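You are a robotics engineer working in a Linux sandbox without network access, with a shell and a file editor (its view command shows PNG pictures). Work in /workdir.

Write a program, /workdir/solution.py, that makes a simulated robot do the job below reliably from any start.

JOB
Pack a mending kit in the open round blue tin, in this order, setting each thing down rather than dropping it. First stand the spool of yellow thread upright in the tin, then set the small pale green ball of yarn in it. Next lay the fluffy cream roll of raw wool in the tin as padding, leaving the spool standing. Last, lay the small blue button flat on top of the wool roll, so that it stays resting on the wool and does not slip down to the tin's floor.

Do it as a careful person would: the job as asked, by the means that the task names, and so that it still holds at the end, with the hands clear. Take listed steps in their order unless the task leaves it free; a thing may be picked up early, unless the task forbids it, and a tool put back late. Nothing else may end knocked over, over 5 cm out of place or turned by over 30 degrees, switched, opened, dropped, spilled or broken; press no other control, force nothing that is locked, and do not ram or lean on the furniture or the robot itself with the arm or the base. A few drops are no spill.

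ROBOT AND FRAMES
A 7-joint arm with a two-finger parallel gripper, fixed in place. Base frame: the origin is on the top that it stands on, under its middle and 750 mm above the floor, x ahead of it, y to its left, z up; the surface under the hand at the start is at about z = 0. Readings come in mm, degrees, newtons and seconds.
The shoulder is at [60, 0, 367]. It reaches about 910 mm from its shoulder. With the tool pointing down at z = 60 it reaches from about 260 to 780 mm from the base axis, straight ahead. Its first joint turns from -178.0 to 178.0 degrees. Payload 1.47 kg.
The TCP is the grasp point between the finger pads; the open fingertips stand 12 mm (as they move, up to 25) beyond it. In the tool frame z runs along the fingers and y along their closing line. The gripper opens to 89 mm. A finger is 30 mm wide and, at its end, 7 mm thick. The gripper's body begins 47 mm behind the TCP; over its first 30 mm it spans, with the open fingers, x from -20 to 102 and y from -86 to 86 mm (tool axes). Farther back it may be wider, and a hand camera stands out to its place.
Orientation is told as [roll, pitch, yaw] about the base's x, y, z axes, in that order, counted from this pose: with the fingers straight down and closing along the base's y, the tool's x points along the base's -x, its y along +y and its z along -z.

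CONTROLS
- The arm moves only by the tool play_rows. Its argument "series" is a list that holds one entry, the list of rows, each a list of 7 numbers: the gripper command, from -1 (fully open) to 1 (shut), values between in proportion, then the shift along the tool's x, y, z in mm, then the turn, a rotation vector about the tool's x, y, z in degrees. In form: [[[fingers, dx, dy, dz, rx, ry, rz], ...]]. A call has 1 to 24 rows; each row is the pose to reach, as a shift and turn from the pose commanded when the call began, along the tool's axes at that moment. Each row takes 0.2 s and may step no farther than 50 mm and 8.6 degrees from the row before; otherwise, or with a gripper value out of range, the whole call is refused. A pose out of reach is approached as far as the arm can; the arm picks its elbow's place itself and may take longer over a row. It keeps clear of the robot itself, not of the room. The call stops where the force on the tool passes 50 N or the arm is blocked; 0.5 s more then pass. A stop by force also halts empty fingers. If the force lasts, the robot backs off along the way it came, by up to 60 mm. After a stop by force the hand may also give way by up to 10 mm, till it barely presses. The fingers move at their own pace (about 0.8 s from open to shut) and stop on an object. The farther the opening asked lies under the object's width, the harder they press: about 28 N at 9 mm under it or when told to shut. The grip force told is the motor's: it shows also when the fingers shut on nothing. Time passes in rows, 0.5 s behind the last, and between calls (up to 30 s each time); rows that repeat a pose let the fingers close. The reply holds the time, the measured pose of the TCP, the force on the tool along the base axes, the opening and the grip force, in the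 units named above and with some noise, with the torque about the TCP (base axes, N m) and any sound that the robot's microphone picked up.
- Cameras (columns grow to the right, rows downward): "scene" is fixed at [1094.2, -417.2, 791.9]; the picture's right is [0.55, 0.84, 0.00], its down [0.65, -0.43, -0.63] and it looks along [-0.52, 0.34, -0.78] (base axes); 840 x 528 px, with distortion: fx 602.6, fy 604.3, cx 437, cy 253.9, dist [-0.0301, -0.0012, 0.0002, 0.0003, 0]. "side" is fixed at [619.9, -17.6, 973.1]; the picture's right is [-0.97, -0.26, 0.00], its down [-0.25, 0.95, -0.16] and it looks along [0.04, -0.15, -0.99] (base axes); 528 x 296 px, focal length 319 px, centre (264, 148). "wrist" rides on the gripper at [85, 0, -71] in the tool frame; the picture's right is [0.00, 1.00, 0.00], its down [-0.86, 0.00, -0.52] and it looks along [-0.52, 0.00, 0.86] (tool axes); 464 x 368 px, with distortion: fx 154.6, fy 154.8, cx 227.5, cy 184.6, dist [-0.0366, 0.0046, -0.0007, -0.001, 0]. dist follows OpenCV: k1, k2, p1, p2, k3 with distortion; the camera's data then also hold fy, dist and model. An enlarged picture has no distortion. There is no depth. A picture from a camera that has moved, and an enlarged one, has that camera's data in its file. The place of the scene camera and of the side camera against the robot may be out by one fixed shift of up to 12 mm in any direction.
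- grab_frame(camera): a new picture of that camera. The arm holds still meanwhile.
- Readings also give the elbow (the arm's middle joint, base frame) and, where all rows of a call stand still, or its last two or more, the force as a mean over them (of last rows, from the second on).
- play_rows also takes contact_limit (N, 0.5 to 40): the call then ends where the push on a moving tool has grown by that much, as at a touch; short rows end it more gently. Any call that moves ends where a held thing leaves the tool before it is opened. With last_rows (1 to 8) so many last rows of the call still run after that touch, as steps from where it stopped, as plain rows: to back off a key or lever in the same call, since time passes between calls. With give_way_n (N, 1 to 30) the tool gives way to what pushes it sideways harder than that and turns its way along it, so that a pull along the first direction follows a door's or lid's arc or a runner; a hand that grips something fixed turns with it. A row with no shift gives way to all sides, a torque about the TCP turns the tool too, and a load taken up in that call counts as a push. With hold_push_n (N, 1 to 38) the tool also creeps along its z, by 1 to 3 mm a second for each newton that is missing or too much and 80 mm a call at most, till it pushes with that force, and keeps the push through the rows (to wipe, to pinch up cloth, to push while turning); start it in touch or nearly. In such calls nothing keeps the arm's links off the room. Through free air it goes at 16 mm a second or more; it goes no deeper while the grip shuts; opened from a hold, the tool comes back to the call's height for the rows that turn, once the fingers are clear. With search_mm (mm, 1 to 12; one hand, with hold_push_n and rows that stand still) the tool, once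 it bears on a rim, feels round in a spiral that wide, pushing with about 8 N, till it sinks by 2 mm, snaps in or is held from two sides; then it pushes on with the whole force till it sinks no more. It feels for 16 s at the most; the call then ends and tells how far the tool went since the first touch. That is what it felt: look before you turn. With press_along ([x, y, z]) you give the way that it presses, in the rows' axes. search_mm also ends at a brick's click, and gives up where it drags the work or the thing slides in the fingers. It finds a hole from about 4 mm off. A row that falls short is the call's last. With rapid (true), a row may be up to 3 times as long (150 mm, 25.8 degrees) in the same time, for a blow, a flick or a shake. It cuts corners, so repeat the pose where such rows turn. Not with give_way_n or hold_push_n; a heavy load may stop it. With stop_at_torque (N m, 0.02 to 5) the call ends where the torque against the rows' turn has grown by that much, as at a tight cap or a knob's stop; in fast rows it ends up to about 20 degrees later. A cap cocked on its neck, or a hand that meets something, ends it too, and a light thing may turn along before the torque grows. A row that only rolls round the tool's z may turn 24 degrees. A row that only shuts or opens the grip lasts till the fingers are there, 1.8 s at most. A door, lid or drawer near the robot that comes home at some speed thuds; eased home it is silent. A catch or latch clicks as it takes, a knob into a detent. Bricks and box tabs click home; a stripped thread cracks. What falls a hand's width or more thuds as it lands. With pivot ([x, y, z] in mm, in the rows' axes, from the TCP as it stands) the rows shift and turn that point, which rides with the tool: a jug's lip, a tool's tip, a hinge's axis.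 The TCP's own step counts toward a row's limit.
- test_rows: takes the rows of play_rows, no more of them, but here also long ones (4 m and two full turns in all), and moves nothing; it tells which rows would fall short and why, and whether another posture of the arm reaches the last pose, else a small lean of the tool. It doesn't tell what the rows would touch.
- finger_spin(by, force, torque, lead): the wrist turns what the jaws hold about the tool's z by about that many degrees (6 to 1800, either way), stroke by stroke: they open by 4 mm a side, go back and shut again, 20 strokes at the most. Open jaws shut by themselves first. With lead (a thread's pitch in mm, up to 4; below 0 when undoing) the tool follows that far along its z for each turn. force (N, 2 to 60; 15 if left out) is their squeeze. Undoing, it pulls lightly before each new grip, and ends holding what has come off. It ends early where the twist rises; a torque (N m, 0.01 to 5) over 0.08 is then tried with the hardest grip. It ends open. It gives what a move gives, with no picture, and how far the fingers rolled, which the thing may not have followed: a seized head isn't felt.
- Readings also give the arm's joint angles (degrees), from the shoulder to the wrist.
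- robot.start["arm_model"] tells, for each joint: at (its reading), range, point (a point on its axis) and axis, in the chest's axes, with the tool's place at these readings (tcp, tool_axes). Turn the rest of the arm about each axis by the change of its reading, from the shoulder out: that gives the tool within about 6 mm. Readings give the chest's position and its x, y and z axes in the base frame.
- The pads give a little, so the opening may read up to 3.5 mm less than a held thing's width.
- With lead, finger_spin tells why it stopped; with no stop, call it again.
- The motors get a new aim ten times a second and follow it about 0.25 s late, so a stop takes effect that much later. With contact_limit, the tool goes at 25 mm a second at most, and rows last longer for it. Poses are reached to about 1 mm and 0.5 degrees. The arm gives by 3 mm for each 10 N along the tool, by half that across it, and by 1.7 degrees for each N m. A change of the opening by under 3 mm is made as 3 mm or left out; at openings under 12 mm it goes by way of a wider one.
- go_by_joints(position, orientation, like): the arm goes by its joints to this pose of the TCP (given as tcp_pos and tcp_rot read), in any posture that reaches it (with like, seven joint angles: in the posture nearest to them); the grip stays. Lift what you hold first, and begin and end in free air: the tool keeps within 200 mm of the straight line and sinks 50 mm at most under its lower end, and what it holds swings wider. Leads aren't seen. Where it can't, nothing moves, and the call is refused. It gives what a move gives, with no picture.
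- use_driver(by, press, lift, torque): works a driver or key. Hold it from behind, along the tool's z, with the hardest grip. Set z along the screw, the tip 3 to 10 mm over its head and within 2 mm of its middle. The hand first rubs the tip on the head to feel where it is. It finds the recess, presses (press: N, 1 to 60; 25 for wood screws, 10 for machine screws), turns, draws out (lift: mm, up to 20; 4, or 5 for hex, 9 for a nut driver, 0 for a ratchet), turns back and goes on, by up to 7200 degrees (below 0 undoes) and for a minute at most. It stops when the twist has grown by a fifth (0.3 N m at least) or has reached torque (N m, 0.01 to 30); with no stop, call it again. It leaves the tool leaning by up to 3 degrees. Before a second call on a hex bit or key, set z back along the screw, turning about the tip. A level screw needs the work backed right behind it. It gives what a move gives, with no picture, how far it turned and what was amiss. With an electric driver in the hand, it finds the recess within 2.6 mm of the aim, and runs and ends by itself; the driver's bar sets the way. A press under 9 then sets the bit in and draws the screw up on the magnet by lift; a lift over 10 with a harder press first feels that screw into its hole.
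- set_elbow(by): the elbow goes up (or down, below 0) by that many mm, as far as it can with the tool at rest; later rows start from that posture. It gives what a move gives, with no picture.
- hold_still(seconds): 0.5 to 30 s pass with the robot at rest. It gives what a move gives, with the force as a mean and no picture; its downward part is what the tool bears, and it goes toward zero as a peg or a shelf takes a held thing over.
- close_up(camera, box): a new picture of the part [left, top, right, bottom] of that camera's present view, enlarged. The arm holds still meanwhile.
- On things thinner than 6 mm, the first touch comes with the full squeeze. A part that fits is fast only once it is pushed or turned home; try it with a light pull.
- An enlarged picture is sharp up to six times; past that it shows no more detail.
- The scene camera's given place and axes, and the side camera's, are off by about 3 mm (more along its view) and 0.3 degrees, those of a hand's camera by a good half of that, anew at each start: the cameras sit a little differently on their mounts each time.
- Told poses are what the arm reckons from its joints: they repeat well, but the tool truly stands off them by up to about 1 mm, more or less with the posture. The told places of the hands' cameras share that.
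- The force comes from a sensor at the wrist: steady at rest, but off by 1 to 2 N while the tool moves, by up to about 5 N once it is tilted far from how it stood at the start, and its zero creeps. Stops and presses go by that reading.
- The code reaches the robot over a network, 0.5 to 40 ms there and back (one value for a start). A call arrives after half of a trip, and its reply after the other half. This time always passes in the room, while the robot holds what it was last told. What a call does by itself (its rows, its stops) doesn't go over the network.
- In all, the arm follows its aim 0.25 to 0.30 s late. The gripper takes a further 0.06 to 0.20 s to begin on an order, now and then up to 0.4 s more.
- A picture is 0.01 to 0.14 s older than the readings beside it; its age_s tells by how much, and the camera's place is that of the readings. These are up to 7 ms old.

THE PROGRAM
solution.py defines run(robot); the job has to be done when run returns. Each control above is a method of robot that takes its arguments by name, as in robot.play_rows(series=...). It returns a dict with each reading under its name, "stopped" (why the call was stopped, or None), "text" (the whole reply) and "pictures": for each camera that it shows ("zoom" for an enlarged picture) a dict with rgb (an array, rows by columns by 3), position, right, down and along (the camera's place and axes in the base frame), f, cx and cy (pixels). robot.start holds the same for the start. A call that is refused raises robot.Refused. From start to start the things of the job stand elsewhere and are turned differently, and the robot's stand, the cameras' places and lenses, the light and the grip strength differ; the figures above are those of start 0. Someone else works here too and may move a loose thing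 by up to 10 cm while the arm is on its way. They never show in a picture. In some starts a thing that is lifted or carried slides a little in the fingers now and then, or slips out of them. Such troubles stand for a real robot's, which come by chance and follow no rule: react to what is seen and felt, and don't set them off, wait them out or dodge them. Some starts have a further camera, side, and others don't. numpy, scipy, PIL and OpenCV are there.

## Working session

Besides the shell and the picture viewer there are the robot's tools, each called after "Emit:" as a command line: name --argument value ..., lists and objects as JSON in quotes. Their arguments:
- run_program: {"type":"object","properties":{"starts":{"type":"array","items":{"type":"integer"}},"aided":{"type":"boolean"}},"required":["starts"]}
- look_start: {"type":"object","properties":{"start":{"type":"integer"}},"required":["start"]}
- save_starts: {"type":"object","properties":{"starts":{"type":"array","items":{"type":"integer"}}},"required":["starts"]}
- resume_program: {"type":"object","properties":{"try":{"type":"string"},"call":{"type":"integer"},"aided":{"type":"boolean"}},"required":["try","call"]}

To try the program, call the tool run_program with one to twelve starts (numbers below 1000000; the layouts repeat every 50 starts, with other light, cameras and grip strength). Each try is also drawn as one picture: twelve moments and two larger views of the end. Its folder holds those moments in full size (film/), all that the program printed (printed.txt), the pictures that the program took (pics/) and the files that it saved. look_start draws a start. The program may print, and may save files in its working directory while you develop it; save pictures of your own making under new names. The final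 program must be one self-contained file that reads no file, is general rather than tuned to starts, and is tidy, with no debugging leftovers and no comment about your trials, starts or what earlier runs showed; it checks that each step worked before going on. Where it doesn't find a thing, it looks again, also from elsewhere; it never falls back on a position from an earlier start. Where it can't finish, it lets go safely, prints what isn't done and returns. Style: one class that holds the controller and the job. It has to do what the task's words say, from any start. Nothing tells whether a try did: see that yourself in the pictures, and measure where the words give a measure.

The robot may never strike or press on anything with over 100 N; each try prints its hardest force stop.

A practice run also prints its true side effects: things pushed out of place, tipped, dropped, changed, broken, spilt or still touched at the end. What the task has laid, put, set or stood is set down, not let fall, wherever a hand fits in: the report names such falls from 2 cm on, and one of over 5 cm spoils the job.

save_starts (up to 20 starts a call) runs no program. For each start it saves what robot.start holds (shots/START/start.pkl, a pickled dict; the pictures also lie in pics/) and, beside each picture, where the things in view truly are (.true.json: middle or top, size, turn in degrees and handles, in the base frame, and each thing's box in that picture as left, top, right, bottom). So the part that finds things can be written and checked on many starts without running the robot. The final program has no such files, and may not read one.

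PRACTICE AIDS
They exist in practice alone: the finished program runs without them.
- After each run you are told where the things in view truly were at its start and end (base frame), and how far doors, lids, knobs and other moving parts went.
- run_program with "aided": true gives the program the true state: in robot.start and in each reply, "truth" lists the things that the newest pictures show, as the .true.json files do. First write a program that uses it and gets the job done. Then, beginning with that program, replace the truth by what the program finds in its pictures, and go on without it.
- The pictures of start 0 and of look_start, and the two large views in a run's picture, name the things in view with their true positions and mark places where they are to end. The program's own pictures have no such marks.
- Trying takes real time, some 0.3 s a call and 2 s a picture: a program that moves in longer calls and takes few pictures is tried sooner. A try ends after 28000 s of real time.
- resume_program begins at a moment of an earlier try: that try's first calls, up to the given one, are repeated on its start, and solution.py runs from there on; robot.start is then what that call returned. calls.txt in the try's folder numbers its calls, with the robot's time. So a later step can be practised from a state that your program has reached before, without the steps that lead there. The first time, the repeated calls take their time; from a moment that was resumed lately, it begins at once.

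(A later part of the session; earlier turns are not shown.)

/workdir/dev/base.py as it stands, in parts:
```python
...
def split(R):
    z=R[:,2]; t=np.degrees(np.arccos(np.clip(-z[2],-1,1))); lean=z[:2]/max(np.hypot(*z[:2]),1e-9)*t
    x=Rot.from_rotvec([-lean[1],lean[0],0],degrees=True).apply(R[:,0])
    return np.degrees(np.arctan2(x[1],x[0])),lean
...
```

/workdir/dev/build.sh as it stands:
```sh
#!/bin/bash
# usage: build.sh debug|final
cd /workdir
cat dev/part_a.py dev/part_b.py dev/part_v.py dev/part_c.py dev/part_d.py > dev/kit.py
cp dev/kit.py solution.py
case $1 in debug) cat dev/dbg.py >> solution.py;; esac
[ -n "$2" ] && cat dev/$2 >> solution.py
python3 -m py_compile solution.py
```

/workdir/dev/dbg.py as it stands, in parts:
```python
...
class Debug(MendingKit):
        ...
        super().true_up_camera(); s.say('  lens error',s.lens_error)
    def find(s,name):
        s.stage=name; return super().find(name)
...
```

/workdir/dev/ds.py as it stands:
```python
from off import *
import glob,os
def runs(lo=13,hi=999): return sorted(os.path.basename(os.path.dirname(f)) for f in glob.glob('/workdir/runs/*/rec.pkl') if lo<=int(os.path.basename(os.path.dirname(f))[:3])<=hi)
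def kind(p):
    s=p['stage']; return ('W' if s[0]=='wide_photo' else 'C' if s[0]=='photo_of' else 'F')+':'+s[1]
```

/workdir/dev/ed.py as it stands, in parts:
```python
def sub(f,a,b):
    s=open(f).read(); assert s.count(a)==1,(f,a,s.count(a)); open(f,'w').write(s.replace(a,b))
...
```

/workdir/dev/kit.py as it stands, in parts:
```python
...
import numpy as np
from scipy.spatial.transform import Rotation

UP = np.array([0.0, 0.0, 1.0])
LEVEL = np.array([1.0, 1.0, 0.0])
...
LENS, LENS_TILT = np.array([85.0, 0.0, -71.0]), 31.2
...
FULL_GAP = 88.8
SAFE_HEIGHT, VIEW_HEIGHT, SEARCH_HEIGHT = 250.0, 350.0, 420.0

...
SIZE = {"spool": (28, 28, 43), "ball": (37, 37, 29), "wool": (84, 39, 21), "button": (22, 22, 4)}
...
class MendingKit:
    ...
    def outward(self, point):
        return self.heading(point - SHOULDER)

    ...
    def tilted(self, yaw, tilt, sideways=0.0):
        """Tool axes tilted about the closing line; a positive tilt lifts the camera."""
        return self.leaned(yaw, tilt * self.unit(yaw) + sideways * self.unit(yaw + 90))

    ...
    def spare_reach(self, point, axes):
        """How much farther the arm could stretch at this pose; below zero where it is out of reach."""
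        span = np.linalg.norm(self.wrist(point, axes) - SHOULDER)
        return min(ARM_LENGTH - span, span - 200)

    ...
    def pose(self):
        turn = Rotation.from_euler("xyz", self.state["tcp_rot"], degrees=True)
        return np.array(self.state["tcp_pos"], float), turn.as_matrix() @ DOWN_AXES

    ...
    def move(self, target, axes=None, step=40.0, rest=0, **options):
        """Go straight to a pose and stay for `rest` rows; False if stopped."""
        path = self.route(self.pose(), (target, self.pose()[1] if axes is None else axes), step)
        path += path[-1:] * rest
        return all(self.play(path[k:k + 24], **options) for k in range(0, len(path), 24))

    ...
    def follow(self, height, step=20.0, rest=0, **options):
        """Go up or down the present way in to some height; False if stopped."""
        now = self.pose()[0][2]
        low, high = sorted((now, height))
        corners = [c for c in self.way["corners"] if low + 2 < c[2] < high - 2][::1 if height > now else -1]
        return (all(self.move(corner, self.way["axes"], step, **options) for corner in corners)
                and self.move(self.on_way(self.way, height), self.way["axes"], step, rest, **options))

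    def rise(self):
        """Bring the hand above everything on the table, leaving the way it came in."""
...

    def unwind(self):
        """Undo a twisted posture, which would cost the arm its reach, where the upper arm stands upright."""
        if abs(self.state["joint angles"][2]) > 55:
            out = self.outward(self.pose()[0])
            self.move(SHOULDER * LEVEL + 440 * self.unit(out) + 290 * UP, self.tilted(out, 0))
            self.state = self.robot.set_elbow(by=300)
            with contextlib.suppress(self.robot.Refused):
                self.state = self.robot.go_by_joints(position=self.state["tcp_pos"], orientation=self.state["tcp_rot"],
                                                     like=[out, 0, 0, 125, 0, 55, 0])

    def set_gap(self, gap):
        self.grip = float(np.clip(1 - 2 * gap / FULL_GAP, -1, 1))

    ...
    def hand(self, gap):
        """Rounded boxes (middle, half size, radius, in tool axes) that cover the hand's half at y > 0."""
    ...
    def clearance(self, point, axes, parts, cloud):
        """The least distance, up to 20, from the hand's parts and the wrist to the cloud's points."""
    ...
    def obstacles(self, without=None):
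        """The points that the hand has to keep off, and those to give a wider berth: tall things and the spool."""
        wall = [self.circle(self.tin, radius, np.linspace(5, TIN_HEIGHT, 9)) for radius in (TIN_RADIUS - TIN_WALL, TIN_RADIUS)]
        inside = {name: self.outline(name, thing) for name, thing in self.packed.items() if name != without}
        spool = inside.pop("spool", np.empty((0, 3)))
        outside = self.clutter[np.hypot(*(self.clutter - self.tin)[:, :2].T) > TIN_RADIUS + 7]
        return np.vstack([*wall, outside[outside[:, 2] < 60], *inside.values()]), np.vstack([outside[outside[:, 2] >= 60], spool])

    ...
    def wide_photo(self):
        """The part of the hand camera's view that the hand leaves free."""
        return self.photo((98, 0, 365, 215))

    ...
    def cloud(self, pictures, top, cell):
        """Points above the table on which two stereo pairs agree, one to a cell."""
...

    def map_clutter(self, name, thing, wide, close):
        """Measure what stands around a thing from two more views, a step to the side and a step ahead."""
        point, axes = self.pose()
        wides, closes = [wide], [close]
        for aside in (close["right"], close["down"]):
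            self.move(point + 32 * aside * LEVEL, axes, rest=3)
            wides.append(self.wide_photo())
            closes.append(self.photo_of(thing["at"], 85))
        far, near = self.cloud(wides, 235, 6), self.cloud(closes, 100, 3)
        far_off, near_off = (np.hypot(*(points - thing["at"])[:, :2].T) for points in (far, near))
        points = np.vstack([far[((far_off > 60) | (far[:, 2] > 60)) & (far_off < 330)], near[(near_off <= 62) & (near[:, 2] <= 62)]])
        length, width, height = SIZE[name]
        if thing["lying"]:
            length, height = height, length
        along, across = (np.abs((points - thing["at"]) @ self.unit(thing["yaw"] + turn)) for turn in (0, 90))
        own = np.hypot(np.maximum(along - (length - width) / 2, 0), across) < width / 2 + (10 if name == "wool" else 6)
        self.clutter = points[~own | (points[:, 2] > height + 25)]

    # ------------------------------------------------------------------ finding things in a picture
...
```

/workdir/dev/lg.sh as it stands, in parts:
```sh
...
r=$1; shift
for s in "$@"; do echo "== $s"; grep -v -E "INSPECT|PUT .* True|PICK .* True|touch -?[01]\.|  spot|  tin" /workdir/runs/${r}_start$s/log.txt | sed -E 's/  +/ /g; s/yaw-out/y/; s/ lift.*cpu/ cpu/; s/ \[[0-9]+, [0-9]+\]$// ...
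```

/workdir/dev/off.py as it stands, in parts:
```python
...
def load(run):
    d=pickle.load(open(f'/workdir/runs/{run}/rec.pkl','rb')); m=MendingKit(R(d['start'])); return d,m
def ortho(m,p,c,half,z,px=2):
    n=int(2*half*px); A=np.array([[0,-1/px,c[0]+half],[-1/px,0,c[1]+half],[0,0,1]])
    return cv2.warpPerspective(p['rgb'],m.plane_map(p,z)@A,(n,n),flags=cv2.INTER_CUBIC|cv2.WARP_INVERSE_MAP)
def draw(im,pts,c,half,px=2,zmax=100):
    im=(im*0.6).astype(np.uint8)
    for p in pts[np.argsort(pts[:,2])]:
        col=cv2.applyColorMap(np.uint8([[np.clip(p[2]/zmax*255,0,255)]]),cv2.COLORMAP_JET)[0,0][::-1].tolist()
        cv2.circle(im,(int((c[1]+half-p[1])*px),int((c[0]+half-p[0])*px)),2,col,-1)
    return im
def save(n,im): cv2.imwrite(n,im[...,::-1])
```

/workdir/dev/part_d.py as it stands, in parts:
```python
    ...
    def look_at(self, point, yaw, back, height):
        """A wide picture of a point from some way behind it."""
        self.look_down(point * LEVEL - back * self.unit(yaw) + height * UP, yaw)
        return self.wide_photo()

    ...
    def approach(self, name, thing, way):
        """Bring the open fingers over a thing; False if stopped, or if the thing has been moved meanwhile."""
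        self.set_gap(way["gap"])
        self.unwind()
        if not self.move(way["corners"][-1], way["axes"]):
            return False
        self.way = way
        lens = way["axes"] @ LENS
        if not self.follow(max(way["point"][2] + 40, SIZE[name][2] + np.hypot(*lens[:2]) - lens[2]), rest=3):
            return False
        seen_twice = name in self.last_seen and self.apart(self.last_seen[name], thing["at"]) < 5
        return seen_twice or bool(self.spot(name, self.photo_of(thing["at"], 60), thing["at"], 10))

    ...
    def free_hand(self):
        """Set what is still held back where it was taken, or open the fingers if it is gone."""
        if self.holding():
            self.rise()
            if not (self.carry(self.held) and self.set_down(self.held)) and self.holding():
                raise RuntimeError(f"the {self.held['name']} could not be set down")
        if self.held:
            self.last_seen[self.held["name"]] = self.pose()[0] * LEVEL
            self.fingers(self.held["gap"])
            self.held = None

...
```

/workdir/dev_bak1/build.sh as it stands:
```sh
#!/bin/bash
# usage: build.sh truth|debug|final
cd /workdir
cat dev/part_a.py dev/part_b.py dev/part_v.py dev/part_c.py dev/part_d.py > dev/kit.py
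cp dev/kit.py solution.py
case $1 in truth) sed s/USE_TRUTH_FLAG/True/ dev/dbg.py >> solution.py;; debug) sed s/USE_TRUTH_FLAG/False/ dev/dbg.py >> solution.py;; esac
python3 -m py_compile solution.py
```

View /workdir/runs/021_start29/film.png

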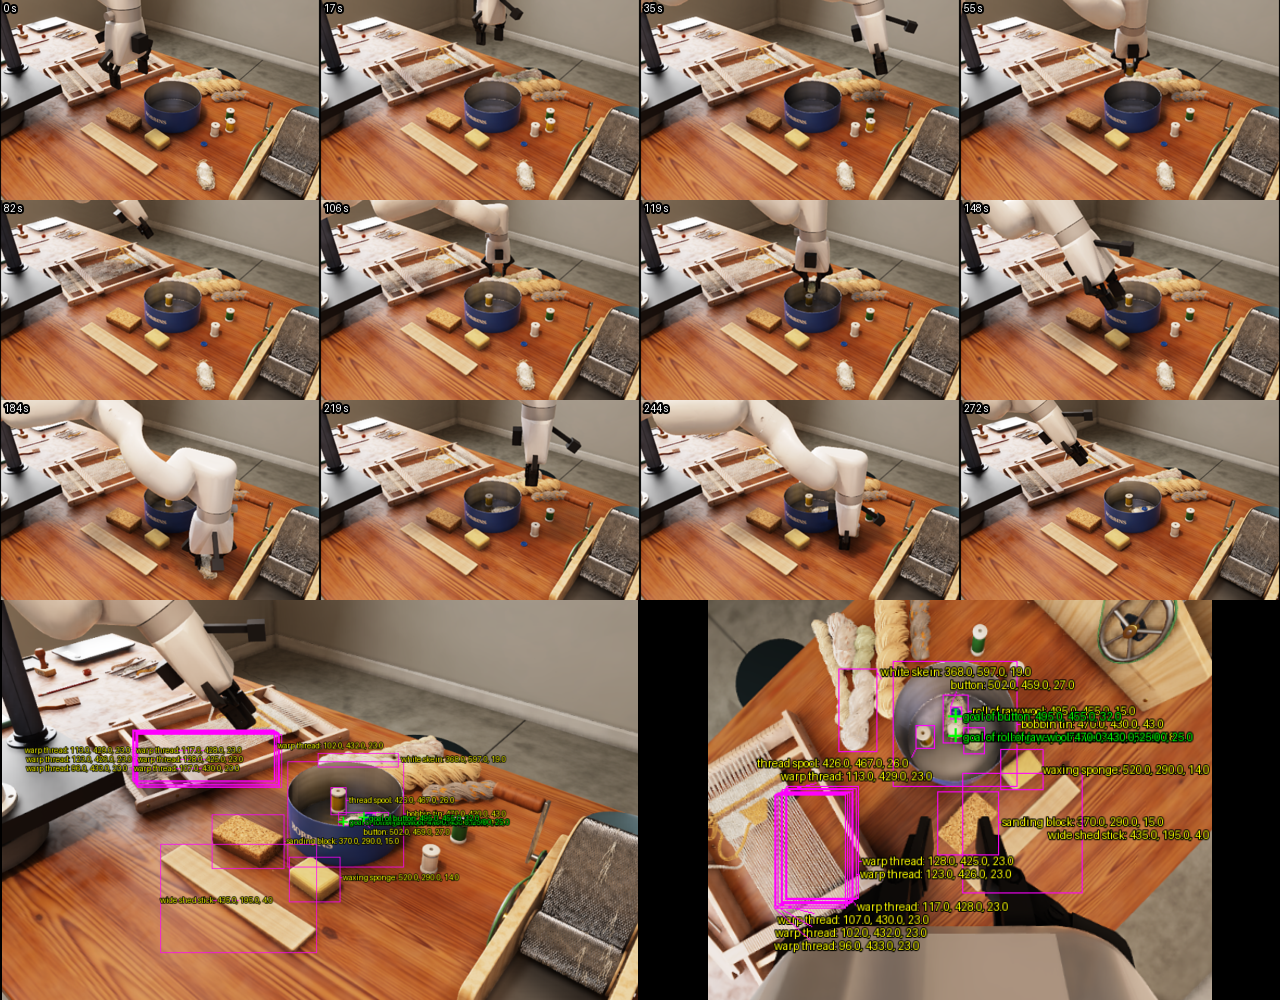

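```bash
cd /workdir; cat dev/off.py dev/show.py dev/ed.py; cat > dev/x9.py <<'E'
import pickle,numpy as np
r=pickle.load(open('/workdir/runs/021_start29/rec.pkl','rb'))
for j in r['start']['arm_model']['joints'] if 'joints' in r['start']['arm_model'] else [r['start']['arm_model']]: print(j)
for i in (3,33,35,37): p=r['pics'][i]; print(i,p['rgb'].shape,p['f'],p['cx'],p['cy'],p['position'])
E
python3 dev/x9.py; python3 dev/show.py 021_start29 3 33 35 37 3 5 7
```

```text
import pickle, sys, numpy as np, cv2
sys.path.insert(0,'/workdir/dev')
import importlib, kit
from kit import *
class R:
    def __init__(s,start): s.start=start
def load(run):
    d=pickle.load(open(f'/workdir/runs/{run}/rec.pkl','rb')); m=MendingKit(R(d['start'])); return d,m
def ortho(m,p,c,half,z,px=2):
    n=int(2*half*px); A=np.array([[0,-1/px,c[0]+half],[-1/px,0,c[1]+half],[0,0,1]])
    return cv2.warpPerspective(p['rgb'],m.plane_map(p,z)@A,(n,n),flags=cv2.INTER_CUBIC|cv2.WARP_INVERSE_MAP)
def draw(im,pts,c,half,px=2,zmax=100):
    im=(im*0.6).astype(np.uint8)
    for p in pts[np.argsort(pts[:,2])]:
        col=cv2.applyColorMap(np.uint8([[np.clip(p[2]/zmax*255,0,255)]]),cv2.COLORMAP_JET)[0,0][::-1].tolist()
        cv2.circle(im,(int((c[1]+half-p[1])*px),int((c[0]+half-p[0])*px)),2,col,-1)
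    return im
def save(n,im): cv2.imwrite(n,im[...,::-1])
from ds import *
# show.py run cols idx...
d,m=load(sys.argv[1]); cols=int(sys.argv[2]); idx=list(map(int,sys.argv[3:]))
ims=[]
for i in idx:
    im=np.zeros((374,464,3),np.uint8); r=d['pics'][i]['rgb'][:374,:464]; im[:r.shape[0],:r.shape[1]]=r
    cv2.putText(im,f"{i} {kind(d['pics'][i])}",(4,14),0,0.5,(0,255,255),1); ims.append(im)
while len(ims)%cols: ims.append(ims[0]*0)
save('/workdir/dev/m1.png',np.vstack([np.hstack(ims[k:k+cols]) for k in range(0,len(ims),cols)]))
def sub(f,a,b):
    s=open(f).read(); assert s.count(a)==1,(f,a,s.count(a)); open(f,'w').write(s.replace(a,b))
A='/workdir/dev/part_a.py';B='/workdir/dev/part_b.py';C='/workdir/dev/part_c.py';D='/workdir/dev/part_d.py';V='/workdir/dev/part_v.py';G='/workdir/dev/dbg.py'
{'at': [5.72, 8.19, 24.34, 121.52, -4.27, 51.06, -147.47], 'range': [[-175.0, 175.0], [-116.0, 118.0], [-175.0, 175.0], [-3.0, 181.0], [-175.0, 175.0], [-95.0, 178.0], [-175.0, 175.0]], 'point': [[60.0, 0.0, 0.0], [60.0, 0.0, 0.0], [101.5, 4.2, 290.0], [146.5, 30.4, 283.2], [415.1, 195.1, 128.2], [415.1, 195.1, 128.2], [479.2, 236.0, 31.2]], 'axis': [[0.0, 0.0, 1.0], [-0.0997, 0.995, 0.0], [0.1418, 0.0142, 0.9898], [-0.4968, 0.8659, 0.0587], [0.6557, 0.4188, -0.6282], [-0.5378, 0.8431, 0.0007], [0.0, 0.0009, -1.0]], 'slides': [False, False, False, False, False, False, False], 'tcp': [479.2, 236.1, -118.6], 'tool_axes': [[-1.0, 0.0, 0.0], [0.0, 1.0, 0.0009], [0.0, 0.0009, -1.0]]}
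3 (374, 464, 3) 252.4 223.6 321.6 [583.17213892 416.8491629  348.69984592]
33 (374, 464, 3) 252.4 223.6 321.6 [544.92597964 316.19621545 349.40397807]
35 (374, 464, 3) 252.4 223.6 321.6 [562.42605055 289.89623209 349.40378196]
37 (374, 464, 3) 252.4 223.6 321.6 [518.52633857 297.99661554 349.40361913]
```

View /workdir/dev/m1.png

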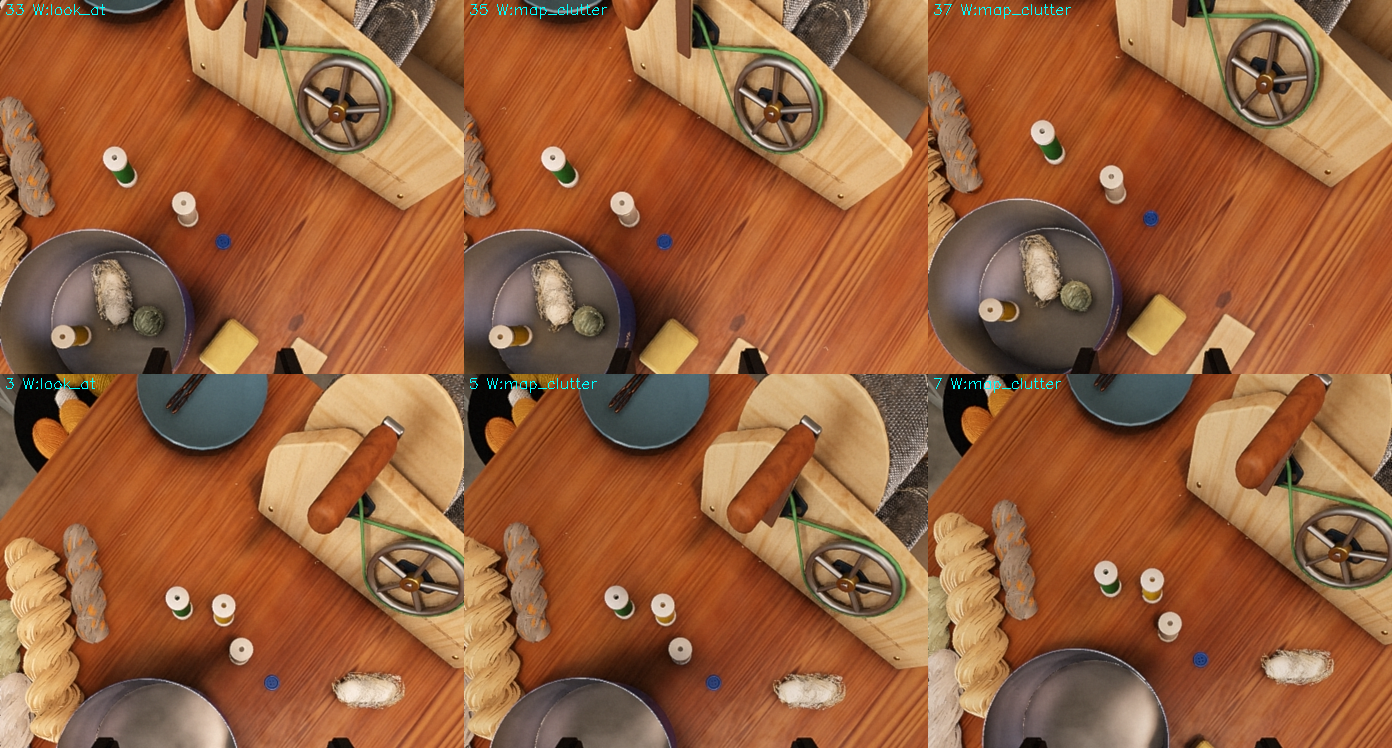

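```bash
cd /workdir; cat dev/ds.py | head -30; cat > dev/x9.py <<'E'
from off import *
import itertools
d,m=load('021_start30'); P=d['pics']; m.tin=np.array([470.,430,0]); m.state=d['start']
thing=dict(at=np.array([773.7,482.7,0]),yaw=0,lying=False)
far,near=m.cloud([P[107],P[109],P[111]],235,6),m.cloud([P[108],P[110],P[112]],100,3)
fo,no=(np.hypot(*(p-thing['at'])[:,:2].T) for p in (far,near))
pts=np.vstack([far[((fo>60)|(far[:,2]>60))&(fo<330)],near[(no<=62)&(near[:,2]<=62)]])
own=np.hypot(*(pts-thing['at'])[:,:2].T)<20
m.clutter=pts[~own|(pts[:,2]>68)]
c=np.array([740,470.]); save('/workdir/dev/m1.png',np.hstack([ortho(m,P[107],c,170,0),draw(ortho(m,P[107],c,170,0),m.clutter,c,170,zmax=230)]))
clouds=m.obstacles(); out=m.outward(thing['at']); res=[]
at=np.array([777,483.,0])
for yaw,tilt in itertools.product(range(-180,180,4),range(-66,70,3)):
    axes=m.tilted(out+yaw,tilt)
    for x,z in ((4,4),(7,11),(9,17),(11,19)):
        p=at+41*UP-axes@[x*np.clip(tilt/30,-1,1),0,z]
        sp=m.spare_reach(p,axes)
        if sp>0:
            parts=m.hand(38); table=min((p+axes@(b[:3]))[2]-np.abs(axes[2])@b[3:6]-b[6] for b in parts[4:])
            res.append((min(m.clearance(p,axes,parts,clouds[0]),m.clearance(p,axes,parts,clouds[1]),table),yaw,tilt,x,z,sp,table))
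res.sort(reverse=True)
for r in res[:25]: print(np.round(r,1))
E
cd dev; python3 x9.py
```

```text
from off import *
import glob,os
def runs(lo=13,hi=999): return sorted(os.path.basename(os.path.dirname(f)) for f in glob.glob('/workdir/runs/*/rec.pkl') if lo<=int(os.path.basename(os.path.dirname(f))[:3])<=hi)
def kind(p):
    s=p['stage']; return ('W' if s[0]=='wide_photo' else 'C' if s[0]=='photo_of' else 'F')+':'+s[1]
[  6.1 -20.   54.   11.   19.    0.2  45.8]
[  5.8 -16.   51.   11.   19.    1.2  52. ]
[  3.7 -16.   54.   11.   19.    2.   45.8]
[  2.5 -12.   51.    9.   17.    0.1  52.3]
[  2.5 -12.   54.    9.   17.    0.6  46.2]
[  2.4 -12.   51.   11.   19.    2.6  52. ]
[  1.9 -20.   57.   11.   19.    0.8  39.6]
[  1.7 -16.   57.   11.   19.    2.2  39.6]
[  1.2 -12.   54.   11.   19.    3.   45.8]
[  1.  -12.   48.   11.   19.    1.3  57.3]
[ -0.5 -12.   57.    9.   17.    0.4  40.2]
[-0.5 -8.  54.   9.  17.   0.9 46.2]
[-0.6 -8.  51.   9.  17.   0.8 52.3]
[  -0.7 -160.   -54.    11.    19.     0.    -0.7]
[  -0.7 -164.   -54.    11.    19.     1.9   -0.7]
[  -0.7 -168.   -54.    11.    19.     2.9   -0.7]
[  -0.7 -172.   -54.    11.    19.     3.3   -0.7]
[-1.  -8.  51.  11.  19.   3.3 52. ]
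[  -1.  -176.   -54.    11.    19.     3.3   -0.7]
[-1.2 -8.  54.  11.  19.   3.3 45.8]
[ -1.4 -12.   57.   11.   19.    2.7  39.6]
[  -1.8 -168.   -54.     9.    17.     0.5   -0.3]
[ -2.  176.  -54.   11.   19.    3.3  -0.7]
[  -2.3 -172.   -54.     9.    17.     0.9   -0.3]
[  -2.4 -180.   -54.    11.    19.     3.3   -0.7]
```

View /workdir/dev/m1.png

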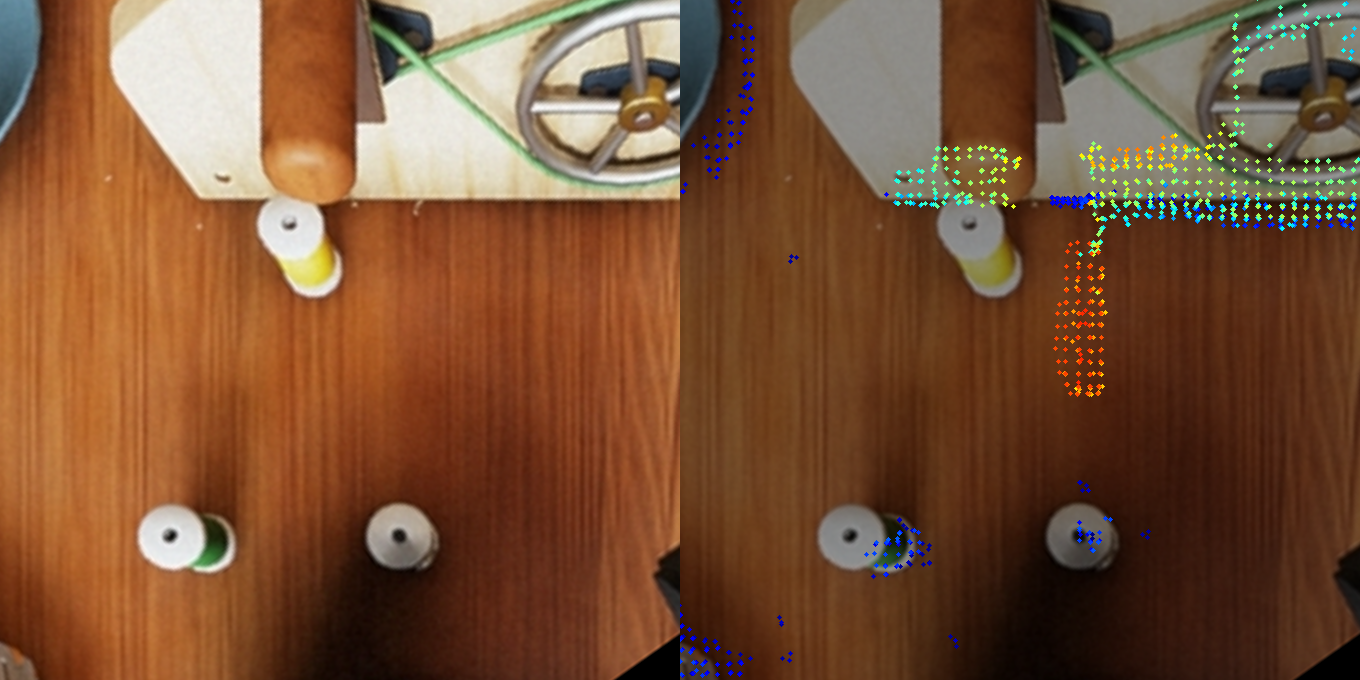

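```bash
cd /workdir; grep -H -E "SLIDE" runs/*/log.txt | cut -c1-250; echo; grep -H SHORT runs/01[6-9]*/log.txt runs/02*/log.txt | cut -c1-200; echo; grep -H -E "MOVED" runs/*/log.txt | sed -E 's/\.0([],])/\1/g' | cut -c1-150
```

```text
runs/013_start0/log.txt:131.6 SLIDE spool [-6.1 -0.4 29.6] -> [-6.4  0.6 29.9] tilt 1 7 gap 27.5 tcp [710.8 -35.2 175.6]
runs/013_start0/log.txt:133.4 SLIDE spool [-6.4  0.6 29.9] -> [-6.2  0.2 29.6] tilt 7 1 gap 27.5 tcp [688.7 -17.5 174.5]
runs/013_start4/log.txt:57.8 SLIDE spool [-9.4 -1.8 18.7] -> [-9.2  0.5 19. ] tilt 0 10 gap 27.6 tcp [523.4 449.1 170.9]
runs/013_start4/log.txt:59.8 SLIDE spool [-9.2  0.5 19. ] -> [-9.3  0.6 19.1] tilt 10 1 gap 27.6 tcp [483.5 464.4 169.5]
runs/013_start6/log.txt:42.1 SLIDE spool [-5.2 -0.1 20.5] -> [-5.5  0.4 20.4] tilt 0 9 gap 27.3 tcp [425.1 465.  172. ]
runs/013_start6/log.txt:44.0 SLIDE spool [-5.5  0.4 20.4] -> [-6.1  0.4 20.6] tilt 9 1 gap 27.3 tcp [390.1 461.8 171. ]
runs/013_start8/log.txt:42.8 SLIDE spool [-5.8  0.  30.6] -> [-5.9  0.4 30.4] tilt 0 39 gap 27.6 tcp [472.8 468.6 175.6]
runs/013_start8/log.txt:46.8 SLIDE spool [-5.9  0.4 30.4] -> [-5.5 -0.3 31. ] tilt 39 1 gap 27.6 tcp [388.2 463.  173.8]
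runs/015_start0/log.txt:179.7 SLIDE wool [-5.   0.6 24.3] -> [-4.8  1.2 24.8] tilt 0 7 gap 40.3 tcp [693.4 -65.2  77.6]
runs/015_start36/log.txt:172.0 SLIDE wool [-7.9 -0.3 17.9] -> [-7.8 -0.5 18. ] tilt 0 9 gap 41.5 tcp [456.4 456.9  73.6]
runs/017_start1/log.txt:71.8 SLIDE spool [ 8.3  1.1 18. ] -> [ 7.3 -1.4 18.7] tilt 0 0 gap 27.4 tcp [546.4 470.3 171.4]
runs/017_start5/log.txt:189.4 SLIDE wool [-19.1   2.7  17.2] -> [-19.4   2.6  16.8] tilt 0 10 gap 41.0 tcp [494.7 455.6  77.2]
runs/020_start22/log.txt:90.4 SLIDE spool [ 40.7 118.2  43.2] -> [ 35.5 118.4  71.2] tilt 0 0 gap 27.5 tcp [591.2 533.   84. ]
runs/020_start22/log.txt:91.2 SLIDE spool [ 35.5 118.4  71.2] -> [ 32.7 118.5  72.1] tilt 0 0 gap 27.5 tcp [592.4 533.7  85.4]
runs/020_start22/log.txt:92.8 SLIDE spool [ 32.7 118.5  72.1] -> [ 17.4 118.5 158.2] tilt 0 0 gap 27.5 tcp [591.4 533.9 173.1]
runs/020_start22/log.txt:97.4 SLIDE spool [ 17.4 118.5 158.2] -> [-268.8  232.3   99.2] tilt 0 0 gap 27.5 tcp [374.7 461.6 174.1]
runs/020_start22/log.txt:98.9 SLIDE spool [-268.8  232.3   99.2] -> [-286.7  230.6  171.4] tilt 0 0 gap 27.5 tcp [375.  461.9 250.1]
runs/020_start22/log.txt:103.7 SLIDE spool [-286.7  230.6  171.4] -> [211.9 186.8 389. ] tilt 0 0 gap 27.5 tcp [320.9 310.9 245.1]
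runs/020_start22/log.txt:109.8 SLIDE spool [211.9 186.8 389. ] -> [-284.   231.7  172.8] tilt 0 0 gap 27.5 tcp [375.6 461.4 249.7]
runs/020_start22/log.txt:112.2 SLIDE spool [-284.   231.7  172.8] -> [-251.   232.2   15.9] tilt 0 0 gap 27.5 tcp [375.1 461.8  89.4]
runs/020_start22/log.txt:114.6 SLIDE spool [-251.   232.2   15.9] -> [-244.7  231.7  -10.6] tilt 0 0 gap 27.5 tcp [376.  461.8  62. ]
runs/020_start22/log.txt:119.3 SLIDE spool [-244.7  231.7  -10.6] -> [-240.4  234.4  -24.4] tilt 0 0 gap 27.5 tcp [375.1 461.8  48.1]
runs/021_start28/log.txt:119.6 SLIDE ball [-6.3 -1.9 19.1] -> [-8.4  0.6 18.2] tilt 0 0 gap 24.3 tcp [499.2 469.  159.6]

runs/017_start11/log.txt:174.6 SHORT r as the arm can: row 12 (row 12: joint 1 at its end (1 is at the shoulder); short by 24.0 mm and 1.0 degrees)
runs/017_start11/log.txt:175.6 SHORT far as the arm can: row 2 (row 2: joint 1 at its end (1 is at the shoulder); short by 32.0 mm and 0.0 degrees)
runs/020_start22/log.txt:298.6 SHORT r as the arm can: row 14 (row 14: joint 1 at its end (1 is at the shoulder); short by 14.0 mm and 1.0 degrees)
runs/020_start22/log.txt:299.4 SHORT  far as the arm can: row 1 (row 1: joint 1 at its end (1 is at the shoulder); short by 9.0 mm and 0.0 degrees)

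runs/015_start14/log.txt:189.4 MOVED button [659, 274, 2] [722, 307, 2] 0 tcp [659.8, 272.4, 64.2]
runs/015_start36/log.txt:180.9 MOVED wool [459, 461, 19] [459, 461, 15] 0 tcp [456, 456.4, 37.3]
runs/016_start2/log.txt:41.9 MOVED spool [718, 485, 22] [767, 441, 22] 0 tcp [714.6, 483.4, 82.5]
runs/016_start5/log.txt:225.3 MOVED wool [717, 396, 11] [713, 394, 11] 0 tcp [703, 415.8, 35.9]
runs/016_start5/log.txt:227.0 MOVED wool [713, 394, 11] [710, 393, 11] 0 tcp [704.3, 414.9, 30.7]
runs/016_start5/log.txt:228.6 MOVED wool [710, 393, 11] [707, 389, 11] 0 tcp [704.4, 415.1, 31.2]
runs/020_start16/log.txt:44.9 MOVED spool [658, 459, 22] [687, 484, 22] 0 tcp [636, 467.3, 112.3]
runs/020_start16/log.txt:47.9 MOVED spool [687, 484, 22] [717, 509, 22] 0 tcp [653, 459.1, 81.7]
runs/020_start22/log.txt:48.7 MOVED spool [667, 453, 22] [710, 484, 22] 0 tcp [658.3, 457.8, 86.8]
runs/020_start3/log.txt:40.8 MOVED spool [716, 471, 22] [756, 561, 22] 0 tcp [694.6, 463.8, 81.3]
runs/021_start22/log.txt:50.2 MOVED spool [667, 453, 22] [653, 502, 22] 0 tcp [662.6, 454.6, 80.8]
runs/021_start28/log.txt:108.6 MOVED ball [372, 649, 14] [375, 652, 13] None tcp [378, 652.1, 32.8]
runs/021_start30/log.txt:46.6 MOVED spool [706, 457, 22] [777, 483, 22] 0 tcp [668.4, 466, 95.1]
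```

```bash
cd /workdir; awk '$1>150 && $1<195' runs/017_start11/joints.txt; echo; awk '$1>280 && $1<312' runs/020_start22/joints.txt; for f in runs/01[6-9]*/joints.txt runs/02*/joints.txt; do python3 - $f <<'E'
import sys,re
m=[0,0]
for l in open(sys.argv[1]):
    j=eval(re.search(r'\[.*?\]',l).group(0))
    if float(l.split()[0])>25: m=[max(m[0],abs(j[0])),max(m[1],abs(j[2]))]
print(sys.argv[1].split('/')[1],m,end='; ')
E
done
```

```text
151.4 [79, -10, -70, 150, -40, 4, 26] [512, 128, 245] move/map_clutter/study
153.1 [63, -14, -52, 154, -54, 7, 41] [473, 146, 246] move/map_clutter/study
156.7 [162, -46, -126, 83, -38, 71, -16] [640, 210, 250] move/approach/pick
159.8 [166, -62, -134, 86, -51, 55, -9] [641, 208, 66] move/follow/approach
163.4 [167, -66, -136, 84, -54, 52, -8] [641, 209, 31] move/follow/grasp
165.1 [167, -67, -136, 84, -54, 52, -8] [641, 209, 26] move/grasp/pick
166.7 [167, -67, -136, 84, -54, 52, -8] [641, 209, 26] grasp/pick/pick
167.8 [166, -65, -135, 85, -54, 52, -8] [641, 209, 38] move/follow/grasp
169.2 [165, -63, -133, 86, -52, 55, -9] [641, 209, 66] move/<genexpr>/follow
169.9 [165, -63, -133, 86, -52, 55, -8] [641, 209, 66] move/<genexpr>/follow
171.7 [162, -54, -127, 88, -46, 62, -11] [640, 209, 156] move/follow/carry
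174.6 [175, -83, -92, 85, -83, 89, 33] [503, 428, 155] move/carry/put
175.6 [175, -82, -88, 84, -82, 92, 33] [504, 426, 187] move/rise/look_down
177.3 [148, -77, -70, 121, -69, 100, 49] [378, 304, 289] move/unwind/look_down
183.5 [46, -13, 0, 160, -2, 2, 2] [357, 311, 246] move/<genexpr>/look_down
187.4 [47, 33, -1, 85, 0, 62, 0] [489, 447, 250] move/carry/put
190.7 [46, 49, 0, 88, 0, 42, 0] [488, 448, 69] move/follow/set_down
193.1 [46, 52, 0, 88, 0, 40, 0] [489, 447, 45] move/follow/set_down

281.8 [159, -54, -137, 99, -49, 47, 29] [610, 163, 65] move/follow/approach
285.1 [161, -59, -140, 97, -52, 44, 31] [610, 163, 30] move/follow/grasp
287.3 [160, -60, -138, 96, -55, 46, 32] [610, 164, 24] move/touch_down/touch_down
288.5 [160, -60, -138, 97, -55, 46, 32] [610, 162, 25] move/grasp/pick
290.1 [160, -60, -138, 97, -55, 46, 32] [610, 162, 25] grasp/pick/pick
291.3 [159, -59, -136, 97, -54, 47, 32] [610, 163, 36] move/follow/grasp
292.4 [157, -56, -134, 98, -52, 49, 31] [610, 163, 65] move/<genexpr>/follow
293.2 [157, -56, -134, 99, -52, 49, 31] [610, 163, 65] move/<genexpr>/follow
295.0 [152, -46, -125, 99, -43, 59, 27] [610, 164, 175] move/follow/carry
298.6 [175, -81, -90, 92, -81, 89, 54] [453, 444, 175] move/carry/put
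299.4 [175, -74, -92, 91, -74, 87, 53] [453, 443, 203] move/rise/look_down
301.0 [150, -70, -72, 121, -64, 94, 47] [352, 329, 290] move/unwind/look_down
307.2 [50, -18, -1, 165, -2, 1, 2] [321, 310, 246] move/<genexpr>/look_down
016_start1 [90, 44]; 016_start2 [86, 44]; 016_start3 [78, 24]; 016_start5 [117, 58]; 017_start1 [90, 43]; 017_start11 [175, 136]; 017_start12 [141, 122]; 017_start3 [114, 70]; 017_start5 [118, 105]; 017_start7 [87, 59]; 020_start16 [74, 60]; 020_start17 [87, 106]; 020_start18 [123, 140]; 020_start19 [112, 51]; 020_start21 [54, 44]; 020_start22 [175, 140]; 020_start24 [60, 55]; 020_start3 [61, 28]; 021_start22 [107, 67]; 021_start26 [88, 125]; 021_start28 [80, 63]; 021_start29 [74, 142]; 021_start30 [51, 18]; 021_start32 [114, 60]; 021_start34 [127, 136]; 021_start35 [82, 70]; 
```

```bash
cd /workdir; python3 - <<'E'
import glob,re,numpy as np
R={}
for f in sorted(glob.glob('runs/*/log.txt')):
    if int(f[5:8])<13: continue
    last=None
    for l in open(f):
        w=l.split()
        if len(w)>2 and w[1]=='touch': last=w[2]
        if len(w)>3 and w[1]=='PUT' and w[3]=='True':
            a=np.array(re.search(r'\[(.*?)\]',l).group(1).split(),float); t=re.search(r'\(\[(.*?)\]',l)
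            if t: 
                b=np.array(t.group(1).split(','),float); R.setdefault(w[2],[]).append((round(float(np.hypot(*(a-b)[:2])),1),last,f[5:-8]))
for k,v in R.items():
    print(k,len(v),sorted(v,reverse=True)[:5]); print('  touch',sorted((float(x[1]),x[2]) for x in v if x[1]!='None')[::len(v)//6], max(float(x[1]) for x in v if x[1]!='None'))
E
```

```text
spool 43 [(336.9, '-0.5', '020_start22'), (4.8, '-0.2', '014_start13'), (4.6, '0.6', '021_start28'), (2.9, '-0.4', '020_start18'), (2.3, '0.4', '013_start15')]
  touch [(-1.0, '015_start39'), (-0.4, '020_start18'), (-0.1, '013_start13'), (0.2, '021_start29'), (0.4, '015_start36'), (0.7, '016_start5'), (1.6, '013_start25')] 1.6
ball 42 [(4.4, '0.8', '021_start28'), (3.9, '0.5', '021_start26'), (3.6, '0.9', '014_start33'), (3.0, '0.5', '015_start31'), (2.7, '1.6', '017_start3')]
  touch [(-0.3, '013_start20'), (0.4, '013_start0'), (0.6, '017_start11'), (0.8, '013_start6'), (0.9, '014_start33'), (1.1, '020_start19')] 1.6
wool 40 [(9.2, '-0.2', '013_start6'), (6.3, '-0.9', '013_start4'), (5.5, '0.4', '020_start17'), (5.3, '-0.4', '020_start19'), (4.4, '-0.2', '021_start28')]
  touch [(-0.9, '013_start4'), (-0.2, '013_start13'), (-0.2, '021_start28'), (0.0, '021_start35'), (0.2, '021_start32'), (0.5, '013_start15'), (1.2, '017_start5')] 3.6
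button 37 [(4.2, '0.7', '021_start28'), (4.0, '0.0', '020_start18'), (2.8, '0.4', '021_start22'), (2.7, '1.4', '021_start35'), (2.3, '1.0', '017_start1')]
  touch [(-0.8, '013_start25'), (-0.2, '021_start29'), (0.0, '017_start11'), (0.3, '013_start8'), (0.4, '017_start7'), (0.6, '013_start20'), (1.4, '021_start35')] 1.4
```

```bash
cd /workdir; rm -rf dev_bak2; mkdir dev_bak2; cp dev/part_*.py dev/dbg.py dev_bak2/; cd dev; cat > e5.py <<'E'
from ed import *
sub(A,"from scipy.spatial.transform import Rotation","from scipy.spatial import KDTree\nfrom scipy.spatial.transform import Rotation")
sub(A,"SAFE_HEIGHT, VIEW_HEIGHT, SEARCH_HEIGHT = 250.0, 350.0, 420.0","SAFE_HEIGHT, VIEW_HEIGHT, SEARCH_HEIGHT, SURVEY_HEIGHT = 250.0, 350.0, 420.0, 470.0")
sub(A,'''    def unwind(self):
        """Undo a twisted posture, which would cost the arm its reach, where the upper arm stands upright."""
        if abs(self.state["joint angles"][2]) > 55:
''','''    def twisted(self):
        return abs(self.state["joint angles"][2]) > 55

    def unwind(self):
        """Undo a twisted posture, which would cost the arm its reach, where the upper arm stands upright."""
        if self.twisted():
''')
sub(A,'''    def set_gap(self, gap):''','''    def travel(self, point, axes):
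        """Go to a pose above everything on the table, anew if the arm arrives twisted; False if stopped."""
        self.rise()
        for _ in range(2):
            self.unwind()
            arrived = self.move(point, axes, rest=3)
            if arrived and not self.twisted():
                break
        return arrived

    def set_gap(self, gap):''')
sub(B,'''        self.rise()
        self.unwind()
        if not any(self.move(point, axes, rest=3) for _ in range(2)):
''','''        if not self.travel(point, axes):
''')
sub(B,'''    def map_clutter(self, name, thing, wide, close):
        """Measure what stands around a thing from two more views, a step to the side and a step ahead."""
        point, axes = self.pose()
        wides, closes = [wide], [close]
        for aside in (close["right"], close["down"]):
            self.move(point + 32 * aside * LEVEL, axes, rest=3)
            wides.append(self.wide_photo())
''','''    def stereo_steps(self, picture, length):
        """Take the camera a step to the side of where it took a picture, and then a step behind it."""
        point, axes = self.pose()
        for aside in (picture["right"], picture["down"]):
            yield self.move(point + length * aside * LEVEL, axes, rest=3)

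    def tall_things(self, point):
        """Points on the tall things around a point, seen from high enough to have them all in view."""
        first = self.look_at(point, self.outward(point), 100, SURVEY_HEIGHT)
        points = self.cloud([first] + [self.wide_photo() for _ in self.stereo_steps(first, 48)], 260, 7)
        return points[(points[:, 2] > 90) & (np.hypot(*(points - point)[:, :2].T) < 330)]

    def map_clutter(self, name, thing, wide, close):
        """Measure what stands around a thing, from near by and from high above."""
        wides, closes = [wide], [close]
        for _ in self.stereo_steps(close, 32):
            wides.append(self.wide_photo())
''')
sub(B,'''        self.clutter = points[~own | (points[:, 2] > height + 25)]
''','''        points, tall = points[~own | (points[:, 2] > height + 25)], self.tall_things(thing["at"])
        self.clutter = np.vstack([points, tall[KDTree(points).query(tall)[0] > 12]])
''')
sub(D,'''        self.unwind()
        if not self.move(way["corners"][-1], way["axes"]):
            return False
        self.way = way
        lens = way["axes"] @ LENS
        if not self.follow(max(way["point"][2] + 40, SIZE[name][2] + np.hypot(*lens[:2]) - lens[2]), rest=3):
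            return False
''','''        if not self.travel(way["corners"][-1], way["axes"]):
            return False
        self.way = way
        lens = way["axes"] @ LENS
        hover = max(way["point"][2] + 40, SIZE[name][2] + np.hypot(*lens[:2]) - lens[2])
        if not self.follow(hover, step=5, rest=3, contact_limit=4.0):
            self.failed_grips.append(way)
            return False
''')
sub(G,'''    def find(s,name):''','''    def map_clutter(s,name,thing,wide,close):
        super().map_clutter(name,thing,wide,close); s.calls.append(('map',name,thing,wide['idx'],s.clutter,s.tall))
    def tall_things(s,point):
        s.tall=super().tall_things(point); return s.tall
    def find(s,name):''')
E
python3 e5.py && ./build.sh debug && python3 -c "
from scipy.spatial import KDTree; import numpy as np
print(KDTree(np.empty((0,3))).query(np.ones((2,3)))); print(KDTree(np.ones((4,3))).query(np.empty((0,3))))"
```

```text
(array([inf, inf]), array([0, 0]))
(array([], dtype=float64), array([], dtype=int64))
```

Emit:
run_program --starts '[29,38,11,52]' --aided true

```text
start 29: the program ran to its end; ended at 314 s after 169 calls; force stops 0; side effects: none; picture: runs/022_start29/film.png
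truly, at the start (base frame, mm): thread spool middle [668.0, 485.0, 22.0], turned 40.0 degrees; bobbin tin middle [470.0, 430.0, 43.0], turned 0.0 degrees; small green yarn ball middle [322.0, 649.0, 14.0]; roll of raw wool middle [707.0, 272.0, 11.0], turned 130.0 degrees; button middle [638.0, 376.0, 2.0], turned -131.0 degrees; waxing sponge middle [520.0, 290.0, 14.0]; wide shed stick middle [435.0, 195.0, 4.0], turned 0.0 degrees; sanding block middle [370.0, 290.0, 15.0], turned 4.0 degrees; thread spool middle [640.0, 435.0, 22.0], turned 0.0 degrees; thread spool middle [640.0, 535.0, 22.0], turned 80.0 degrees; white skein middle [368.0, 597.0, 19.0]; licker-in roller middle [878.0, 336.0, 79.0], turned to 0.0 degrees (shut 0.0, open 360.0)
truly, at the end (base frame, mm): thread spool middle [426.0, 465.0, 26.0], turned 146.0 degrees; bobbin tin middle [470.0, 430.0, 43.0], turned 0.0 degrees; small green yarn ball middle [492.0, 396.0, 18.0]; roll of raw wool middle [495.0, 455.0, 15.0], turned -133.0 degrees; button middle [501.0, 460.0, 27.0], turned -149.0 degrees; sanding block middle [370.0, 290.0, 15.0], turned 4.0 degrees; wide shed stick middle [435.0, 195.0, 4.0], turned 0.0 degrees; waxing sponge middle [520.0, 290.0, 14.0]; warp thread middle [128.0, 425.0, 23.0]; warp thread middle [123.0, 426.0, 23.0]; warp thread middle [117.0, 428.0, 23.0]; warp thread middle [113.0, 429.0, 23.0]; warp thread middle [107.0, 430.0, 23.0]; warp thread middle [102.0, 432.0, 23.0]; warp thread middle [96.0, 433.0, 23.0]; white skein middle [368.0, 597.0, 19.0]
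truly, parts that move: licker-in roller turns from 0 (shut) to 360 (open) degrees: 0 at the start, 0 to 0 on the way, 0 at the end; drum carder crank turns from 0 (shut) to 360 (open) degrees: 0 at the start, 0 to 0 on the way, 0 at the end

start 38: the program ran to its end; ended at 357 s after 207 calls; force stops 0; side effects: none; picture: runs/022_start38/film.png
truly, at the start (base frame, mm): thread spool middle [682.0, 484.0, 22.0], turned 73.0 degrees; bobbin tin middle [470.0, 430.0, 43.0], turned 0.0 degrees; small green yarn ball middle [322.0, 649.0, 14.0]; roll of raw wool middle [707.0, 362.0, 11.0], turned -96.0 degrees; button middle [651.0, 208.0, 2.0], turned 151.0 degrees; wide shed stick middle [435.0, 195.0, 4.0], turned 0.0 degrees
truly, at the end (base frame, mm): thread spool middle [429.0, 466.0, 26.0], turned 180.0 degrees; bobbin tin middle [470.0, 430.0, 43.0], turned 0.0 degrees; small green yarn ball middle [505.0, 398.0, 18.0]; roll of raw wool middle [509.0, 452.0, 15.0], turned -134.0 degrees; button middle [513.0, 453.0, 27.0], turned 167.0 degrees; sanding block middle [370.0, 290.0, 15.0], turned 4.0 degrees; wide shed stick middle [435.0, 195.0, 4.0], turned 0.0 degrees; waxing sponge middle [520.0, 290.0, 14.0]; warp thread middle [128.0, 425.0, 23.0]; warp thread middle [123.0, 426.0, 23.0]; warp thread middle [117.0, 428.0, 23.0]; warp thread middle [113.0, 429.0, 23.0]; warp thread middle [107.0, 430.0, 23.0]; warp thread middle [102.0, 432.0, 23.0]; warp thread middle [96.0, 433.0, 23.0]; white skein middle [368.0, 597.0, 19.0]
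truly, parts that move: licker-in roller turns from 0 (shut) to 360 (open) degrees: 0 at the start, 0 to 0 on the way, 0 at the end; drum carder crank turns from 0 (shut) to 360 (open) degrees: 0 at the start, 0 to 0 on the way, 0 at the end

start 11: the program ran to its end; ended at 338 s after 195 calls; force stops 0; side effects: none; picture: runs/022_start11/film.png
truly, at the start (base frame, mm): thread spool middle [704.0, 473.0, 22.0], turned 63.0 degrees; bobbin tin middle [470.0, 430.0, 43.0], turned 0.0 degrees; small green yarn ball middle [322.0, 649.0, 14.0]; roll of raw wool middle [640.0, 211.0, 11.0], turned 57.0 degrees; button middle [714.0, 227.0, 2.0], turned -103.0 degrees; waxing sponge middle [520.0, 290.0, 14.0]; wide shed stick middle [435.0, 195.0, 4.0], turned 0.0 degrees; sanding block middle [370.0, 290.0, 15.0], turned 4.0 degrees; thread spool middle [640.0, 435.0, 22.0], turned 0.0 degrees; thread spool middle [640.0, 535.0, 22.0], turned 80.0 degrees; licker-in roller middle [878.0, 336.0, 79.0], turned to 0.0 degrees (shut 0.0, open 360.0)
truly, at the end (base frame, mm): thread spool middle [426.0, 467.0, 26.0], turned 179.0 degrees; bobbin tin middle [470.0, 430.0, 43.0], turned 0.0 degrees; small green yarn ball middle [492.0, 395.0, 18.0]; roll of raw wool middle [499.0, 456.0, 15.0], turned 46.0 degrees; button middle [499.0, 456.0, 27.0], turned -115.0 degrees; sanding block middle [370.0, 290.0, 15.0], turned 4.0 degrees; wide shed stick middle [435.0, 195.0, 4.0], turned 0.0 degrees; waxing sponge middle [520.0, 290.0, 14.0]; warp thread middle [128.0, 425.0, 23.0]; warp thread middle [123.0, 426.0, 23.0]; warp thread middle [117.0, 428.0, 23.0]; warp thread middle [113.0, 429.0, 23.0]; warp thread middle [107.0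, 430.0, 23.0]; warp thread middle [102.0, 432.0, 23.0]; white skein middle [368.0, 597.0, 19.0]; warp thread middle [96.0, 433.0, 23.0]
truly, parts that move: licker-in roller turns from 0 (shut) to 360 (open) degrees: 0 at the start, 0 to 0 on the way, 0 at the end; drum carder crank turns from 0 (shut) to 360 (open) degrees: 0 at the start, 0 to 0 on the way, 0 at the end

start 52: the program ran to its end; ended at 315 s after 177 calls; force stops 0; side effects: none; picture: runs/022_start52/film.png
truly, at the start (base frame, mm): thread spool middle [718.0, 485.0, 22.0], turned 40.0 degrees; bobbin tin middle [520.0, 430.0, 43.0], turned 0.0 degrees; small green yarn ball middle [372.0, 649.0, 14.0]; roll of raw wool middle [755.0, 369.0, 11.0], turned -175.0 degrees; button middle [691.0, 207.0, 2.0], turned -48.0 degrees; wide shed stick middle [485.0, 195.0, 4.0], turned 0.0 degrees
truly, at the end (base frame, mm): thread spool middle [479.0, 468.0, 26.0], turned 145.0 degrees; bobbin tin middle [520.0, 430.0, 43.0], turned 0.0 degrees; small green yarn ball middle [551.0, 385.0, 18.0]; roll of raw wool middle [544.0, 455.0, 15.0], turned -159.0 degrees; button middle [551.0, 457.0, 27.0], turned -46.0 degrees; sanding block middle [420.0, 290.0, 15.0], turned 4.0 degrees; wide shed stick middle [485.0, 195.0, 4.0], turned 0.0 degrees; waxing sponge middle [570.0, 290.0, 14.0]; warp thread middle [178.0, 425.0, 23.0]; warp thread middle [173.0, 426.0, 23.0]; warp thread middle [167.0, 428.0, 23.0]; warp thread middle [163.0, 429.0, 23.0]; warp thread middle [157.0, 430.0, 23.0]; warp thread middle [152.0, 432.0, 23.0]; warp thread middle [146.0, 433.0, 23.0]; white skein middle [418.0, 597.0, 19.0]
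truly, parts that move: licker-in roller turns from 0 (shut) to 360 (open) degrees: 0 at the start, 0 to 0 on the way, 0 at the end; drum carder crank turns from 0 (shut) to 360 (open) degrees: 0 at the start, 0 to 0 on the way, 0 at the end
```

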